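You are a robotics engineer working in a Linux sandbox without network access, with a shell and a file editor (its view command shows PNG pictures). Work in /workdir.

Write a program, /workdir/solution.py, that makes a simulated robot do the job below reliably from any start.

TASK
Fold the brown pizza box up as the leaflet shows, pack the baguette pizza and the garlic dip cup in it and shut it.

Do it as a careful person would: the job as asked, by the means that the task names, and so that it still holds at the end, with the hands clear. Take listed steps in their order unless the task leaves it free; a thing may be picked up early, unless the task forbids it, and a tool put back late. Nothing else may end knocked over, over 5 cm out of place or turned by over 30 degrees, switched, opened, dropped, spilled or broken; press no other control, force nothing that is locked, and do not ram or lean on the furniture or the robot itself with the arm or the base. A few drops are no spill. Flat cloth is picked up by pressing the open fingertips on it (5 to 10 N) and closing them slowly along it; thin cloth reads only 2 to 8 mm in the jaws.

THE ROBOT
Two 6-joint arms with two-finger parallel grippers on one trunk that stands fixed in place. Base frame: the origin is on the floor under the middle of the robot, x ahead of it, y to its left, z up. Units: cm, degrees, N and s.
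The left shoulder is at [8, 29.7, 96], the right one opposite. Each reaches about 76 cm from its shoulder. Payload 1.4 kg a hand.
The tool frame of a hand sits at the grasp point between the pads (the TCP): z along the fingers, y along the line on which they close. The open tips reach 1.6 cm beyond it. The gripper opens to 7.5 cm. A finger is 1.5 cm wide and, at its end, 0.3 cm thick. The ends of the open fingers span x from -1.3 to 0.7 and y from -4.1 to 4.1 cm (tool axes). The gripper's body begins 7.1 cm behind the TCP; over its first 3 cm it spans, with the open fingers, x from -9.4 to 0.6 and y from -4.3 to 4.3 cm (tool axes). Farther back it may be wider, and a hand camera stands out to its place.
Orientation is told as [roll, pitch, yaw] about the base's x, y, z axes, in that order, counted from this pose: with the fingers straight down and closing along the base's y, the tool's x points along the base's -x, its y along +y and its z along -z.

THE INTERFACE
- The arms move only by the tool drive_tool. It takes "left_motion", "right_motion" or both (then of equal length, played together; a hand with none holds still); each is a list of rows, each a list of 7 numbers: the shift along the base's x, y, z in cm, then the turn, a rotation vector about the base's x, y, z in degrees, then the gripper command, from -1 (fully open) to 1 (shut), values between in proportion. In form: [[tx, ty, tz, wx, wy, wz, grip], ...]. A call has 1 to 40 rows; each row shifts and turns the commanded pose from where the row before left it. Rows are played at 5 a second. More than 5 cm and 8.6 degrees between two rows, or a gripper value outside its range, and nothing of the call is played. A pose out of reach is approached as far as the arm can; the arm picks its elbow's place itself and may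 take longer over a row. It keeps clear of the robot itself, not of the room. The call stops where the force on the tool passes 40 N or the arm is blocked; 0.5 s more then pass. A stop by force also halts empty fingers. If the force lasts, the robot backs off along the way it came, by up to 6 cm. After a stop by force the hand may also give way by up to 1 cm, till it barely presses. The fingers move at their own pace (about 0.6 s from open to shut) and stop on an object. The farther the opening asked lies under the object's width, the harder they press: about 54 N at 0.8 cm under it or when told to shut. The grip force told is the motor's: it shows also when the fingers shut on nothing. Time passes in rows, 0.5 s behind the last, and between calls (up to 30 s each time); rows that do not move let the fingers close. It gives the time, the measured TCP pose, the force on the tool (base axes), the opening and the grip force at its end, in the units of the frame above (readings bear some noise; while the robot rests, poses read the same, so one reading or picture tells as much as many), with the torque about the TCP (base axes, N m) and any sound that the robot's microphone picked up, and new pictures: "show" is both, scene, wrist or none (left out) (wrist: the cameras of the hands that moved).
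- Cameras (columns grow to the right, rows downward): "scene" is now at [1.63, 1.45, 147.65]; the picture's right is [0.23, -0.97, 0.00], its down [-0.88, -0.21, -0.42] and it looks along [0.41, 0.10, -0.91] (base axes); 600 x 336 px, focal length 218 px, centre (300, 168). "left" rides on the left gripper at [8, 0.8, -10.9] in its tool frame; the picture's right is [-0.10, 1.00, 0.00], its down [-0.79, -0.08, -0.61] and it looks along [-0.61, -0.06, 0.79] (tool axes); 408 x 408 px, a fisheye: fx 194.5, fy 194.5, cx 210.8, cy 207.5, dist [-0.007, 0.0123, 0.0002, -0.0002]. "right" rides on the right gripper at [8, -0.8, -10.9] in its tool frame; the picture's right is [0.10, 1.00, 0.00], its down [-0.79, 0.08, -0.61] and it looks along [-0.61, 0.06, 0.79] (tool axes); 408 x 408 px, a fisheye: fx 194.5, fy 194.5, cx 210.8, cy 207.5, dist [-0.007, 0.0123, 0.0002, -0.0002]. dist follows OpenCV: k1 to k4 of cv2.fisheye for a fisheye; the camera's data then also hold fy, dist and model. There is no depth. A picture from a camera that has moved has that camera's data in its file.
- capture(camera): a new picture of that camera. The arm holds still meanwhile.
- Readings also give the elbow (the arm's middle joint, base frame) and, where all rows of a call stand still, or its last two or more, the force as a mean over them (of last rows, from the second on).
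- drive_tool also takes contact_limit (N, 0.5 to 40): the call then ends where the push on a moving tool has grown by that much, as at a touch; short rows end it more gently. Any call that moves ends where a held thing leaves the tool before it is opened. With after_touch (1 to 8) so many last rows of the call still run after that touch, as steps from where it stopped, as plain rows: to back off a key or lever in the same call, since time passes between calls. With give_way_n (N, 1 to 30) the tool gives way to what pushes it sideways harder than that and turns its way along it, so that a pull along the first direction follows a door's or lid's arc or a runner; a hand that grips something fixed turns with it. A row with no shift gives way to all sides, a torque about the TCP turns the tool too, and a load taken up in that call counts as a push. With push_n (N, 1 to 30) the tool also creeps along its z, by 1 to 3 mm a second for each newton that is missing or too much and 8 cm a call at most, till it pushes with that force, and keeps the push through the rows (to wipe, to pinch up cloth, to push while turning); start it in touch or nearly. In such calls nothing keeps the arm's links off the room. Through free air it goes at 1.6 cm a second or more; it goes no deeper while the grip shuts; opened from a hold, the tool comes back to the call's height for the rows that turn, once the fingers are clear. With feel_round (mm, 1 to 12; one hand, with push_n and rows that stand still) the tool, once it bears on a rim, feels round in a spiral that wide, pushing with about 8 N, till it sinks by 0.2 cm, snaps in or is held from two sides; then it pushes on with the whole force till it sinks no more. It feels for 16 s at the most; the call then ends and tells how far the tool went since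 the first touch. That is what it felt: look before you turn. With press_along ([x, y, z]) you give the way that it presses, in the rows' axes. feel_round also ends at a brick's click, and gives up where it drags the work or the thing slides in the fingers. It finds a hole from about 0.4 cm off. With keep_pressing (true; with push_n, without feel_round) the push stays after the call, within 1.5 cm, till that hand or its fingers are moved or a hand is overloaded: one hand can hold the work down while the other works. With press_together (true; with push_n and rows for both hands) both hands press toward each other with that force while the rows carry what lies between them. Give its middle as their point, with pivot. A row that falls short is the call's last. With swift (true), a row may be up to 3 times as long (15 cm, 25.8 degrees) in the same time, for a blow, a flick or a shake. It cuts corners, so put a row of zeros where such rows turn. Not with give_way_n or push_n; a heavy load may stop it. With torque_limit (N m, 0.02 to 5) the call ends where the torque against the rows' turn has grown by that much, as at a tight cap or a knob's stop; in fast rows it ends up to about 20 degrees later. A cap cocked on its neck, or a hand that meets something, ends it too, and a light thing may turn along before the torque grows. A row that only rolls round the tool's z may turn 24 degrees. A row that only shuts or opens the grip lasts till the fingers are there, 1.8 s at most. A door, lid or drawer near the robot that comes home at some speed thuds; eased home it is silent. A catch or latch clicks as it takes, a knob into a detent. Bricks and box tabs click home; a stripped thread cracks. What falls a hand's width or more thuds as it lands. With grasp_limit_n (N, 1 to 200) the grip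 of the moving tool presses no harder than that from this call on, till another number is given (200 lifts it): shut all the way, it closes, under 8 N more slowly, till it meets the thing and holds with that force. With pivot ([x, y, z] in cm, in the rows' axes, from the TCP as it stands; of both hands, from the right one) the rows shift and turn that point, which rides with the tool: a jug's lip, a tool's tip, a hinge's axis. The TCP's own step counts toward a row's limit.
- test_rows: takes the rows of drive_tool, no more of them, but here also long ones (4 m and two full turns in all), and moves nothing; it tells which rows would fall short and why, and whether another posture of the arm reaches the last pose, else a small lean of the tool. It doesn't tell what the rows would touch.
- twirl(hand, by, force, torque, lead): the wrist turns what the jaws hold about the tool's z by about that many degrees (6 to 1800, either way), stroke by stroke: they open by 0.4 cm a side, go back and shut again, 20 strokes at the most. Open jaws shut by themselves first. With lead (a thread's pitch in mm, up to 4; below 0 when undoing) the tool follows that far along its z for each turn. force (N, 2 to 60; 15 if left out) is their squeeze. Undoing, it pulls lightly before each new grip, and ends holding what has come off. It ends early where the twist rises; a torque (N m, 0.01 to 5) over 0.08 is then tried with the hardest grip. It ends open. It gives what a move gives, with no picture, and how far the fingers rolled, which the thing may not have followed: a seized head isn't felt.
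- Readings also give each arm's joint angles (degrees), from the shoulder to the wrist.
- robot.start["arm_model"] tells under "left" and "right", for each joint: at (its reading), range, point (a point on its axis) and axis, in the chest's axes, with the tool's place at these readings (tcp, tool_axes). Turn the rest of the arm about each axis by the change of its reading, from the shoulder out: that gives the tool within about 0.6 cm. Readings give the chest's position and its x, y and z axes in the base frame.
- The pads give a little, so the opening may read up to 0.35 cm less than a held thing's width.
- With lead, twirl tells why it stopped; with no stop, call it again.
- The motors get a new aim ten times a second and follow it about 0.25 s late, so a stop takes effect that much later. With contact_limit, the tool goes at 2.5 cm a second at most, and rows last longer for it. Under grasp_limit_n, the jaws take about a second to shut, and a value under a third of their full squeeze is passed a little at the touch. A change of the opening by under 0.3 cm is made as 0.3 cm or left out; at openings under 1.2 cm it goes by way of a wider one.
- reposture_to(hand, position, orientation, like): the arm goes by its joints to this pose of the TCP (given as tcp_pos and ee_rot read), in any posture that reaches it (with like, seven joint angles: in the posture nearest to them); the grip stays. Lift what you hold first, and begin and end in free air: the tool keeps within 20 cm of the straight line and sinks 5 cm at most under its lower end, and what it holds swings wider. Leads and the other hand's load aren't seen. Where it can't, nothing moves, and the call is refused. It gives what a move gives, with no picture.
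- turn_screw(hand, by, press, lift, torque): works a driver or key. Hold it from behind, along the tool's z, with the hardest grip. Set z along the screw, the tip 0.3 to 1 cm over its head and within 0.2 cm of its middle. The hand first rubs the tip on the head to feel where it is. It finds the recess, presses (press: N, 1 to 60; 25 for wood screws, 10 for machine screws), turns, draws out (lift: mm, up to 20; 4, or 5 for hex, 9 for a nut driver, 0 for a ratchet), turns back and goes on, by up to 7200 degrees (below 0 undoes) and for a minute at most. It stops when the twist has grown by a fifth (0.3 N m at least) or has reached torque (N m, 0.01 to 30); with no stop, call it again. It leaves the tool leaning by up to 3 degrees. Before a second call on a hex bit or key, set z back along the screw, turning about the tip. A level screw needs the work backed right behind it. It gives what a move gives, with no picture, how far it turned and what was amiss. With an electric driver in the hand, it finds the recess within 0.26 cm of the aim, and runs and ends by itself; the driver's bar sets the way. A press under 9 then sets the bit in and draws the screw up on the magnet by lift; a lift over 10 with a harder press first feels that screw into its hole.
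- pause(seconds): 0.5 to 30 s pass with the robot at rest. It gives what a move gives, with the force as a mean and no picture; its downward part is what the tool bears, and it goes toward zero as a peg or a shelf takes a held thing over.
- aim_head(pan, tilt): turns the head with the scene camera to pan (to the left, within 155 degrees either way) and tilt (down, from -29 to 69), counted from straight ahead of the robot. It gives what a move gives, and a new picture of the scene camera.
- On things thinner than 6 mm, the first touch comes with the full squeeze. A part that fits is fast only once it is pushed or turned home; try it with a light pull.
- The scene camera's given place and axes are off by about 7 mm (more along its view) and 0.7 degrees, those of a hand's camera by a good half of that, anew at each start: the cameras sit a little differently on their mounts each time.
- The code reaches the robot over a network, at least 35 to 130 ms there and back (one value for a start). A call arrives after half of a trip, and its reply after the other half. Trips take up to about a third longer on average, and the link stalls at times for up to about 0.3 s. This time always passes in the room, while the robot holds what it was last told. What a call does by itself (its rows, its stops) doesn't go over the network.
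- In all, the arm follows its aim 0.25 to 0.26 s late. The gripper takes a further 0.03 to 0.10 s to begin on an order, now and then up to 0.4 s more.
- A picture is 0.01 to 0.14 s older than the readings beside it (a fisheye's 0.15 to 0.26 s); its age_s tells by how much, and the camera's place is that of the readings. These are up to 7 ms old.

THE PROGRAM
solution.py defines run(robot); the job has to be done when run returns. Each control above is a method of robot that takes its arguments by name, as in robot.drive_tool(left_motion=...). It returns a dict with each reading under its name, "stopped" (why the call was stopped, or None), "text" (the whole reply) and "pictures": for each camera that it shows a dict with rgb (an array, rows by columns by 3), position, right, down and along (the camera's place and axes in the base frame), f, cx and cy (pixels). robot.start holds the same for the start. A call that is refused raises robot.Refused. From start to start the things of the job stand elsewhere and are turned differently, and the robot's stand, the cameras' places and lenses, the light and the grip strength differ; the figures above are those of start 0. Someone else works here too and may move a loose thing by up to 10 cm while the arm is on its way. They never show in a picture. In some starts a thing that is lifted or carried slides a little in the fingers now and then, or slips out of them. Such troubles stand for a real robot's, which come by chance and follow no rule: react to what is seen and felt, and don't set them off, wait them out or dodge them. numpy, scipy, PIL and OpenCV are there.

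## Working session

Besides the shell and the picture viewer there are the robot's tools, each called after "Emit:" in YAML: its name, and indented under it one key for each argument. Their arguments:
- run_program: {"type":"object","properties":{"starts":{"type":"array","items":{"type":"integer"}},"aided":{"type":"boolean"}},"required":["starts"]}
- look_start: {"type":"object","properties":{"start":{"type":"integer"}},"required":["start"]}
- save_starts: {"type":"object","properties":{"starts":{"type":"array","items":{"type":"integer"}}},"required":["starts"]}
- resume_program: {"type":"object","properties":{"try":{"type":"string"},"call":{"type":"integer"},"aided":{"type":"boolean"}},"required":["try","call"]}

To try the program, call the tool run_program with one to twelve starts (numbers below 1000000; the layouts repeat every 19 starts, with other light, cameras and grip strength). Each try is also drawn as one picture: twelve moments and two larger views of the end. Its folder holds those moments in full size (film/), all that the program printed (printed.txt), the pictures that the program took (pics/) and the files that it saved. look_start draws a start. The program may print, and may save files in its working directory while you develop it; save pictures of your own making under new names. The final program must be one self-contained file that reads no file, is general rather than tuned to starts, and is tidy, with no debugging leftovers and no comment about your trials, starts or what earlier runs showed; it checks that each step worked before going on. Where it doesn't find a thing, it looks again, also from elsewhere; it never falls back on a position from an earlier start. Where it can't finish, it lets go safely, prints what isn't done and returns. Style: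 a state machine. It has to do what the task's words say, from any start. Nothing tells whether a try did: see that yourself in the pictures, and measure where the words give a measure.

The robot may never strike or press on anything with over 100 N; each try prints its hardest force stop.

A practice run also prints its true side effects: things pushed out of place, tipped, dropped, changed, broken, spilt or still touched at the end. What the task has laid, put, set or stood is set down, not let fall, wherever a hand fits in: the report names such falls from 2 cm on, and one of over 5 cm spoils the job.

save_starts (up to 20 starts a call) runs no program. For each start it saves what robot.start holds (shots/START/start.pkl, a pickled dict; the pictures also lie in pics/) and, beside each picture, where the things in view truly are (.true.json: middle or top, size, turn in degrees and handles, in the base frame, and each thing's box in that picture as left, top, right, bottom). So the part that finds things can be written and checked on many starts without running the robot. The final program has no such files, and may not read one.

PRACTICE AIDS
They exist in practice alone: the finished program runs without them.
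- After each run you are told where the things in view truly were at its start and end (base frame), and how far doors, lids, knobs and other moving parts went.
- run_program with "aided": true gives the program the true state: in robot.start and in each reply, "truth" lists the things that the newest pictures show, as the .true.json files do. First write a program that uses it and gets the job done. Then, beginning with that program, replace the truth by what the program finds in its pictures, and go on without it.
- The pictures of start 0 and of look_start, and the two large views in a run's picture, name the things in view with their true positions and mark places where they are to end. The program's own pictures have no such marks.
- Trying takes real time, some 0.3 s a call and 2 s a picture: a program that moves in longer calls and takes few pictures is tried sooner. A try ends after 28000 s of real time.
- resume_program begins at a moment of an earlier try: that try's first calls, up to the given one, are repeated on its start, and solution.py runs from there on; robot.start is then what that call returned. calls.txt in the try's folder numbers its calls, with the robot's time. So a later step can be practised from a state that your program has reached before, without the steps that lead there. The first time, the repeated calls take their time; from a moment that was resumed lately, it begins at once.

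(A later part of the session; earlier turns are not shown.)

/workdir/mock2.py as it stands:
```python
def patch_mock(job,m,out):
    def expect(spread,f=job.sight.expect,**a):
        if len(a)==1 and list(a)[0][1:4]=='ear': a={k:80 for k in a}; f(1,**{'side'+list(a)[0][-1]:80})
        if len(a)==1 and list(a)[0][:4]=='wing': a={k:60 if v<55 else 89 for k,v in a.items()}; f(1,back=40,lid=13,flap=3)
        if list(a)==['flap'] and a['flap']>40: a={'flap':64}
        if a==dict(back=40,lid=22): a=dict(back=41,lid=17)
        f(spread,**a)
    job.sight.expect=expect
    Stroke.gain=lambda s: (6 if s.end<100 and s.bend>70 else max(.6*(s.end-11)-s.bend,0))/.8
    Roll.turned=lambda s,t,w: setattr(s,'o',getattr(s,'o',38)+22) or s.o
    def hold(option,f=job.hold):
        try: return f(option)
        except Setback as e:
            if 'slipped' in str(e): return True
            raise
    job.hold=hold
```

```bash
cd /workdir && cat ed.py && cat mk.sh && cat M && for f in src/*.py; do awk -v f=$f 'length>120 {print f":"FNR": "$0}' $f; done
```

```text
import glob as _g
def _f(f): return _g.glob('src/'+f+'*')[0]
def sub(f,a,b,n=1):
    s=open(_f(f)).read(); assert s.count(a)>=1,(f,a); open(_f(f),'w').write(s.replace(a,b) if n==0 else s.replace(a,b,n))
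def cut(f,a,b,new):
    s=open(_f(f)).read(); i=s.index(a); j=s.index(b,i) if b else len(s); open(_f(f),'w').write(s[:i]+new+s[j:])
#!/bin/sh
cat src/*.py devkit.py "$@" > solution.py && python3 -c "import solution"
#!/bin/sh
export OMP_NUM_THREADS=1 OPENBLAS_NUM_THREADS=1
python3 mock.py $1 0 2 4 6 8 10 12 14 16 18 > /tmp/m0 2>&1 & python3 mock.py $1 1 3 5 7 9 11 13 15 17 > /tmp/m1 2>&1; wait; cat /tmp/m0 /tmp/m1 | cut -c1-260
src/b_arm.py:79:     SPREAD = np.r_[1, 1.5, 1.5, 3, 2, 2, 1, 1, 1, .7, .5, .15, .25, .35, .35, .35, .25, .25, .45, .15, .15, .2, .4, .4, .4]
src/c_box.py:138:                             for frames in [panel_frames({**self.angles, 'back': min(opened, 90), 'lid': max(opened - 90, 0)})]])
src/d_sight.py:122:         self.mounts = {hand: inverse(body.read_pose(hand)) @ View(hand, body.reading['pictures'][hand]).given for hand in HANDS}
src/d_sight.py:148:         return self.body.arms[name].true_pose(shot.read, shot.load, errors) @ self.mounts[name] @ nudge(errors[Arm.CAMERA])
src/d_sight.py:231:         strength, clear = self._profile(shot.view, outer[picked], pixels[picked], normals[picked], np.arange(-1.5, 1.6, .75))
src/d_sight.py:245:             trials = [(step, trial) for step, trial in trials if trial[self.FOLDS][abs(way[self.FOLDS]) > .3].min() > -25]
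src/d_sight.py:277:                     seen = view.project(self.mounts[view.camera] @ nudge(x[own][Arm.CAMERA]), tips) if len(tips) else tip_pixels
src/d_sight.py:281:                 slopes[:, free] = np.transpose([predict(state + step)[1] - base for step in .02 * np.eye(len(state))[free]]) / .02
src/d_sight.py:324:             moved = abs(self._frames(state + np.r_[np.zeros(4), vague, np.zeros(len(state) - 18)]) - self._frames(state))
src/e_bench.py:35:     """Positive over the food's outline as seen at this slant, negative in a band round it; the positive part sums to 1."""
src/e_bench.py:48:     """The pose of this food with its foot at that height, if the picture shows it; it is turned most like the pose `near`."""
src/e_bench.py:56:         scores = np.array([cv2.filter2D(image, -1, food_template(food, yaw, cell, slant), borderType=cv2.BORDER_CONSTANT)
src/e_bench.py:80:     R = min((turn(Z, yaw)[:2, :2] for yaw in range(-30, 31, 2)), key=lambda R: min((points @ R).mean(0) - (points @ R).min(0)))
src/e_bench.py:112:             standing = (printed & (things == k)).sum() * cell ** 2 > 20 and np.percentile(x[marks & (things == k)], 10) > 48
src/e_bench.py:115:                 balls.append(np.c_[spots + [.45 * height * standing, 0], np.tile([scene.table + height, 2.5], (len(spots), 1))])
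src/f_moves.py:9: Option = namedtuple('Option', 'hand move cost')  # a move starts from hover(); outline() has goals that stand for all of it
src/f_moves.py:48:         R = turn(cross(-Z, sight) + 1e-6 * X, np.degrees(np.arccos(-sight[2]))) @ turn(Z, yaw) @ FINGERS_DOWN @ turn(Y, 10)
src/f_moves.py:59:     ARCHES = ((0, 0, 0), (0, 0, 3), (0, 0, 6), (5, 0, 4), (0, 5, 3), (0, 0, 10), (0, 9, 5), (8, 0, 10), (-8, 0, 10), (0, 14, 8),
src/f_moves.py:112:                 high = joints_of(hand, frame(np.eye(3), [out, aside * np.sign(SHOULDER[hand][1]), rise]) @ links_of(hand, q).tool)
src/f_moves.py:122:         """The poses of the lowest arch that is clear. It may be as tight as its ends only near them, if that can be had."""
src/f_moves.py:158:             if body.move(hand, *[Goal(step, width) for step in route], speed=4.5, spin=8.4, wait=2) and not body.strayed(hand):
src/f_moves.py:224:         return frame(np.eye(3), self.LOOP * np.array([1 - cos(phase), sin(phase), 0])) @ between(self.start, self.end, t)
src/g_fold.py:89:                 self.goal(self.lean, width, down=23, inward=4, share=.25 * self.flat, opening=width - 1.2 * (self.bend < 35))]
src/g_fold.py:99:             goals.append(self.goal(lean, width, down=26 - 3 * over, inward=(5.5 if self.flat else 4.5) * (1 - .5 * over),
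src/i_front.py:53:         return [Goal(frame(np.eye(3), -away * self.box[:3, 1]) @ self.backing(self.front, .3).pose, 6.) for away in (3, 0)]
src/i_front.py:60:             tip, push = self.on_inner_wall(front, self.over, .3 + max(0, 45 - front) / 40, np.interp(front, [5, 50], [2.8, 2.6]))
src/i_front.py:69:         return self.goal(tip, lean, width, (force * push[0] * (1 - held) + 3 * held, force * push[1]), width - .6 * (over > 125))
src/j_lid.py:31:         R, tip = self.axes(opened, bend), place(self.box, [0, *lid_point(opened, 18.13 + cos(bend), sin(bend), self.kink)])
src/j_lid.py:76:         self.beyond = 5 + 4 * max(cos(self.first + scene.angles['flap']), 0)  # the fingers come down clear of the flap's edge
src/j_lid.py:91:         return [self.goal(self.first, aside=4)] + [self.goal(opened, 1.5) for opened in np.linspace(self.first, self.end, steps)]
src/j_lid.py:147:         """The jaws' plane stands like a wing that is bent by `turned`; they are centred on one that is bent `lag` less."""
src/j_lid.py:152:         z, x = -cos(slope + slant) * Y - sin(slope + slant) * ray, self.flip * (sin(slope + slant) * Y - cos(slope + slant) * ray)
src/j_lid.py:173:         return [self.goal(*angles) for angles in np.linspace((self.end, self.carry), (max(self.rest, self.first), 0), 6)]
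src/k_food.py:39:         held = np.vstack([self.food.balls, self.food.balls - [0, 0, self.SAG, 0], hand_at(Goal(self.grasp, self.food.width))])
src/k_food.py:40:         lifts = [next((lift for lift in (1.8, 3.8, 5.2) if gap(placed_balls(lifted(pose, lift), held), obstacles) > 1), self.HIGH)
src/l_layout.py:26:         return np.min([np.hypot(np.maximum(a, 0), np.maximum(b, 0)) + np.minimum(np.maximum(a, b), 0) for a, b in offs], 0)
src/l_layout.py:41:         margins = np.minimum((spines - [scene.front_edge + .5, scene.right_edge]).min(2) + .5, from_clutter).min(1) - radius
src/l_layout.py:66:             margins = np.minimum(margins, np.linalg.norm(spines[:, :, None] - spine, axis=-1).min((1, 2)) - 6.8 * (each != name))
src/l_layout.py:67:         costs = abs(poses[:, 0, 3] - 42) / 15 + np.linalg.norm(poses[:, :2, 3] - self.scene.food[name][:2, 3], axis=1) / 60
src/l_layout.py:71:         return [name for name in self.loose if self._leeway(name, self.spine(name, self.scene.food[name]), station) < -slack]
src/l_layout.py:75:         return self.scene.within_edges(place(station, [(-7.8, -9, 0), (-7.8, 7, 0), (-7, 23.5, 0), (0, self.own[1][1] - 1.5, 0)]))
src/m_work.py:72:             if pose is None or known is not None and behind(shot.hiding, eye, place(pose, FOOD[name].balls[:, :3]), 1.5).any():
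src/m_work.py:100:         pose = find_food(self.sight, shot, name, near[2, 3] if held else scene.table + CARD * over_floor(scene.box, near), near)
src/m_work.py:152:         """Plans a move with a hold, puts the one hand on the box and the other over its place; gives the move's option."""
src/m_work.py:176:                   for u, v in spots for yaw in range(-120, 121, 30) for roll in (0, 15, -15, 30) for spread in (OPEN, 3.5)]
src/m_work.py:178:                    for hand in HANDS if all(gap(taken_by(hand, goal), lid) > 1.5 for goal in (slide.hover(), slide.goal(0)))]
src/m_work.py:270:         ends = [(end, cost + apart(start, end)[1] / 400) for pose, cost in places[:12] + places[12::len(places) // 12 + 1]
src/m_work.py:271:                 for yaw in range(0, 360, 180 if name == 'baguette' else 30) for end in [pose @ frame(turn(Z, yaw), 0 * Z)]]
src/m_work.py:272:         options = [Option(hand, Carry(name, start, end, grasp), cost + extra) for hand in HANDS for grasp, cost in grasps(name)
src/m_work.py:273:                    if self.mover.ease(hand, [Goal(start @ grasp, OPEN)], scene.clutter, 0, snug) > 0 for end, extra in ends]
src/m_work.py:302:         """Sets the held food down at the carry's end or, if it cannot get there or the box has gone from there, where it lay."""
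src/n_folder.py:22:         rolls = ROLLS[:1] if bend < 7.5 and len(flap.panels) == 1 else ROLLS  # only a level fingertip catches a flat edge
src/n_folder.py:25:                    for flip in (1, -1) for roll in rolls for along in (0, -flap.spread, flap.spread) for effort in (1, .92)]
src/n_folder.py:28:                    for stroke, cost in strokes if self.scene.within_edges(stroke.tip) > 2.2 + 3 * least for hand in HANDS]
src/n_folder.py:133:             roll = self.mover.choose([Option('right', Roll(scene, u, roll), abs(roll + 20) / 70) for roll in (0, -15, -22, -28)],
src/n_folder.py:164:         self.sight.expect(1.5, **{'front': 89.5, 'top': 78, 'inner': 102, 'fear+': 90, 'fear-': 90, 'side+': 89, 'side-': 89})
src/n_folder.py:167:         """Shuts the jaws on the two walls: hard if the tabs scrape along the floor, then so lightly that they can sink."""
src/n_folder.py:202:         hold = option and self.plan_hold('right', spots, -20 * Z, np.vstack([avoid, swept(option)]), least, (20, 35, 45))
src/n_folder.py:213:                                       for top in (80, 70, 60) for roll in ROLLS for flip in (1, -1)], obstacles, least=least)
src/n_folder.py:251:             moves = [(FlapTurn(scene, goal, roll, flip), abs(roll) / 100) for roll in (*ROLLS, 38, -38) for flip in (1, -1)]
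src/n_folder.py:259:         option = self.mover.choose([Option('left', move, cost) for move, cost in moves], scene.obstacles(LID), least=least)
src/n_folder.py:308:             shut = self.mover.choose([Option('left', LidShut(scene, u, rolls, 1), cost) for rolls, cost in LidPush.ROLLS],
src/n_folder.py:311:                                            np.vstack([scene.lid_balls(130, 145, 160), swept(shut)]), least, (40, 50, 58), FRONT)
src/n_folder.py:325:             if not body.move(hand, *goals, speed=1, spin=4, wait=2, grasp_limit_n=12) or apart(seat, body.pose('right'))[0] > 1.1:
src/n_folder.py:351:             taken = place(inverse(self.scene.box), np.c_[Layout.spine('baguette', self.scene.food['baguette']), np.zeros(5)])
src/p_job.py:5: TRAY_STATION, LID_STATION = (40., 15., 2.), (42., 11., 5.)  # the box's x, y and yaw for which the arms best reach these parts
src/p_job.py:61:                 sights = [(slanted(azimuth, slant), 0)] + [(slanted(a, s), .2 + s / 200) for a in (-40, 0, 40) for s in (20, 40)]
```

```bash
cd /workdir && cat mock.py | head -120; ./M done > /tmp/mock_before.txt; cat /tmp/mock_before.txt
```

```text
# offline smoke test: ideal arm, no pictures.  mock.py until layouts...
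import sys
exec(open('off.py').read())
NAMES={'baguette':'baguette pizza','cup':'garlic dip cup'}
xyy=lambda T: f2([T[0,3],T[1,3],atan(T[1,0],T[0,0])],0)
class Mock:
    class Refused(Exception): pass
    def __init__(s,k):
        s.start=pickle.load(open(f'shots/{k}/start.pkl','rb')); s.r=dict(s.start,stopped=None,text='heard: click, click'); s.t=0; s.n=0; s.P={}
    def aim_head(s,**a): return dict(s.r)
    def pause(s,seconds): s.t+=seconds; return dict(s.r)
    def capture(s,camera): return s.start
    def drive_tool(s,**a):
        s.n+=1
        for h in HANDS:
            rows=a.get(h+'_motion')
            if rows is None: continue
            assert 1<=len(rows)<=40
            T=s.P.get(h,frame(Rotation.from_euler('xyz',s.r[h+'_ee_rot'],degrees=True).as_matrix()@FINGERS_DOWN,s.r[h+'_tcp_pos']))
            for r in rows:
                assert np.linalg.norm(r[:3])<5 and np.linalg.norm(r[3:6])<8.6 and abs(r[6])<=1
                T=frame(Rotation.from_rotvec(r[3:6],degrees=True).as_matrix()@T[:3,:3],T[:3,3]+r[:3])
            s.P[h]=T; s.r[h+'_tcp_pos']=list(T[:3,3]); s.r[h+'_ee_rot']=list(Rotation.from_matrix(T[:3,:3]@FINGERS_DOWN).as_euler('xyz',degrees=True))
            s.r[h+'_gripper_width']=(1-rows[-1][6])*OPEN/2; n=len(rows)
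        s.t+=n/5+.7
        return dict(s.r)
real_find=find_food
def trial(k,until):
    global find_food
    m=Mock(k); job=Job(m); S,sc=job.sight,job.scene; find_food=real_find
    f=glob.glob(f'runs/*_start{k}/shot_0004.pkl')
    if f: S0,sh,d=load(f[-1]); S.state=S0.state.copy(); S._publish()
    else: sh=S.shoot('scene'); S.reconsider(sh,())
    T={t['name']:t for f in glob.glob(f'shots/{k}/pics/*.true.json') for t in json.load(open(f))['things']}
    for n,N in NAMES.items():
        if N in T: sc.food[n]=frame(turn(Z,T[N]['yaw']*(n!='cup')),[*T[N]['centre'][:2],sc.table])
    for n in FOOD:
        p=real_find(S,sh,n,sc.table)
        if p is not None: sc.food[n]=p
    map_bench(S,sh); out=[f'{k}: edge {sc.front_edge} {sc.right_edge}']
    def observe(shot,**a): m.t+=.3; S.doubt=np.diag(np.minimum(np.diag(S.doubt),1)); return True
    S.observe=observe; S.shoot=lambda c: c; S.camera=lambda shot,state=None: frame(np.eye(3),[45,0,140]); job.spot_food=lambda s: None; find_food=lambda s,shot,n,foot,near=None,**k: sc.food.get(n)
    job.recover=None; job.find_box=lambda: job.withdraw(); job.check_held=lambda h,n: None
    def slide(st,f=job.slide): out.append('slide>'+xyy(st)); f(st)
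    def carry(n,p,f=job.bring): out.append(n[:3]+' '+xyy(sc.food[n])+f' ({len(p)})'); f(n,p); out[-1]+='>'+xyy(sc.food[n])
    job.slide,job.bring=slide,carry
    Stroke.anchor=lambda *a: None
    def pw(h,roll,f=job.pinch_wall): f(h,roll); job.body.reading[h+'_gripper_width']=m.r[h+'_gripper_width']=.9; job.body.clicks=-4; out.append(f'roll {roll.u} {roll.roll}')
    job.pinch_wall=pw
    if 'patch_mock' in globals(): patch_mock(job,m,out)
    st='make_room'; t=time.time()
    try:
        for h in HANDS: job.mover.park(h)
        for _ in range(25):
            if st in (until,'done'): break
            st=getattr(job,st)()
    except Setback as e:
        out.append(f'SETBACK in {st}: {e}'); pickle.dump((vars(sc),S.state),open(f'/tmp/fail{k}.pkl','wb'))
    if os.environ.get('DRAW'): draw(job,k)
    print(' | '.join(out),f'[{m.n} calls {m.t:.0f}s cpu {time.time()-t:.0f}s]',flush=True)
import os
ims=[]
def draw(job,k):
    sc=job.scene; im=np.full((280,440,3),255,np.uint8); q=lambda x,y:(int((70-y)*4),int((85-x)*4))
    cv2.line(im,q(sc.front_edge,80),q(sc.front_edge,sc.right_edge),(255,0,0)); cv2.line(im,q(85,sc.right_edge),q(sc.front_edge,sc.right_edge),(255,0,0))
    for b in np.vstack([sc.clutter[sc.clutter[:,2]<sc.table+2],sc.food_balls()]): cv2.circle(im,q(*b[:2]),int(4*b[3]),(0,0,255))
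    for p in place(sc.box,sc.box_points()): cv2.circle(im,q(*p[:2]),1,(200,120,0))
    cv2.putText(im,str(k),(4,16),0,.6,(0,0,0),2); ims.append(im); grid(list(ims),3)
if os.path.exists('mock2.py'): exec(open('mock2.py').read())
for k in sys.argv[2:]: trial(int(k),sys.argv[1])
0: edge 24.0 -17.5 | slide>40 15 2 | bag 42 -3 174 (273)>56 -7 -150 | roll -5 -15 | slide>42 11 6 | bag 56 -7 -150 (16)>41 12 -128 | cup 61 14 0 (1)>47 8 7 [320 calls 1190s cpu 20s]
2: edge 19.5 -18.5 | slide>40 15 2 | bag 30 -2 141 (2)>28 -10 120 | slide>40 17 2 | roll -5 -15 | slide>42 11 6 | bag 28 -10 120 (16)>43 12 142 | cup 58 -12 0 (1)>38 7 7 [327 calls 1239s cpu 24s]
4: edge 24.0 -12.5 | slide>40 15 2 | bag 40 -2 18 (13)>56 -9 0 | slide>40 19 -2 | slide>39 21 6 | roll -5 -15 | slide>42 11 6 | bag 56 -9 0 (16)>41 12 48 | cup 59 -0 0 (1)>46 7 3 [331 calls 1233s cpu 30s]
6: edge 25.0 -17.0 | slide>40 17 2 | bag 37 -10 50 (3)>54 -6 60 | slide>41 19 -2 | roll -5 -15 | slide>42 11 6 | bag 54 -6 60 (16)>40 11 77 | cup 61 -10 0 (3)>47 8 -21 [325 calls 1217s cpu 26s]
8: edge 24.0 -31.0 | slide>40 15 2 | slide>40 13 2 | roll -5 -15 | slide>42 11 6 | slide>44 7 10 | slide>43 13 6 | bag 55 -25 12 (16)>42 14 48 | cup 60 -8 0 (1)>47 9 33 [332 calls 1263s cpu 27s]
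10: edge 20.0 -25.0 | slide>40 15 2 | slide>41 17 6 | roll -5 -22 | slide>42 11 6 | bag 29 -17 166 (16)>39 11 117 | cup 46 -22 0 (3)>46 16 5 [315 calls 1185s cpu 22s]
12: edge 35.0 -16.5 | slide>45 15 2 | bag 47 -7 20 (40)>61 -8 30 | roll -5 -22 | slide>45 11 2 | slide>46 9 6 | slide>46 11 6 | bag 61 -8 30 (16)>45 12 48 | cup 66 3 0 (1)>50 7 -27 [335 calls 1283s cpu 30s]
14: edge 29.5 -26.5 | slide>40 17 2 | slide>40 15 -2 | slide>41 17 -2 | roll -5 -15 | slide>42 11 6 | slide>42 7 10 | slide>41 9 2 | bag 43 -18 150 (16)>40 8 134 | cup 60 -13 0 (1)>45 14 -1 [335 calls 1243s cpu 35s]
16: edge 20.0 -17.0 | slide>40 15 2 | cup 53 -1 0 (29)>30 -11 0 | bag 49 -10 20 (179)>56 -8 30 | slide>40 13 2 | roll -5 -15 | slide>42 11 6 | bag 56 -8 30 (16)>41 12 52 | cup 30 -11 0 (1)>47 8 7 [334 calls 1250s cpu 28s]
18: edge 34.5 -22.5 | slide>44 17 2 | slide>46 17 2 | slide>46 17 -2 | roll -5 -22 | slide>44 11 2 | bag 60 -16 26 (16)>43 12 50 | cup 42 -15 0 (1)>49 8 5 [328 calls 1259s cpu 27s]
1: edge 31.5 -21.0 | slide>41 15 2 | bag 42 -14 46 (100)>42 -18 0 | slide>43 15 6 | roll -5 -22 | slide>42 11 6 | bag 42 -18 0 (16)>42 9 27 | cup 69 -14 0 (3)>37 15 5 [323 calls 1184s cpu 20s]
3: edge 20.0 -22.5 | slide>40 17 2 | roll -5 -15 | slide>42 11 6 | bag 30 -16 4 (16)>41 12 52 | cup 62 -15 0 (1)>47 8 7 [314 calls 1201s cpu 21s]
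5: edge 30.5 -18.0 | slide>40 15 2 | bag 44 -9 141 (18)>56 -13 180 | slide>42 17 2 | roll -5 -15 | slide>42 11 6 | bag 56 -13 180 (16)>41 12 -126 | cup 65 -6 0 (1)>47 8 39 [326 calls 1215s cpu 24s]
7: edge 19.0 -16.5 | slide>40 17 2 | bag 38 -2 4 (107)>28 -8 -60 | slide>40 19 2 | roll -5 -15 | slide>42 11 6 | bag 28 -8 -60 (16)>43 12 -38 | cup 39 -14 0 (1)>38 7 7 [329 calls 1256s cpu 26s]
9: edge 24.0 -22.0 | slide>40 15 2 | bag 39 -13 162 (58)>38 -17 180 | roll -5 -15 | slide>42 11 6 | bag 38 -17 180 (16)>42 9 -151 | cup 61 -10 0 (3)>37 15 7 [318 calls 1175s cpu 23s]
11: edge 24.0 -22.5 | slide>40 15 2 | bag 39 -14 106 (360)>38 -18 180 | roll -5 -15 | slide>42 11 6 | bag 38 -18 180 (16)>42 9 -151 | cup 64 -0 0 (3)>37 15 -23 [317 calls 1174s cpu 22s]
13: edge 31.0 -22.5 | slide>41 15 2 | bag 40 -16 110 (72)>42 -18 180 | slide>42 17 6 | roll -5 -22 | slide>42 11 6 | bag 42 -18 180 (16)>42 9 -155 | cup 64 -11 0 (3)>37 15 3 [325 calls 1180s cpu 24s]
15: edge 23.0 -17.0 | slide>39 15 2 | bag 29 -8 39 (21)>56 -12 0 | cup 46 -5 0 (18)>28 -10 0 | slide>37 15 2 | slide>38 19 10 | roll -5 -15 | slide>42 11 6 | bag 56 -12 0 (16)>41 10 -42 | cup 28 -10 0 (1)>46 16 3 [343 calls 1286s cpu 45s]
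17: edge 23.0 -23.0 | slide>40 15 2 | bag 34 -10 176 (74)>34 -18 180 | slide>38 15 2 | slide>37 13 2 | slide>37 13 6 | slide>38 17 6 | slide>39 15 6 | roll -3 -22 | slide>42 11 6 | bag 34 -18 180 (16)>42 9 -155 | cup 60 -12 0 (3)>37 15 -27 [352 calls 1334s cpu
```

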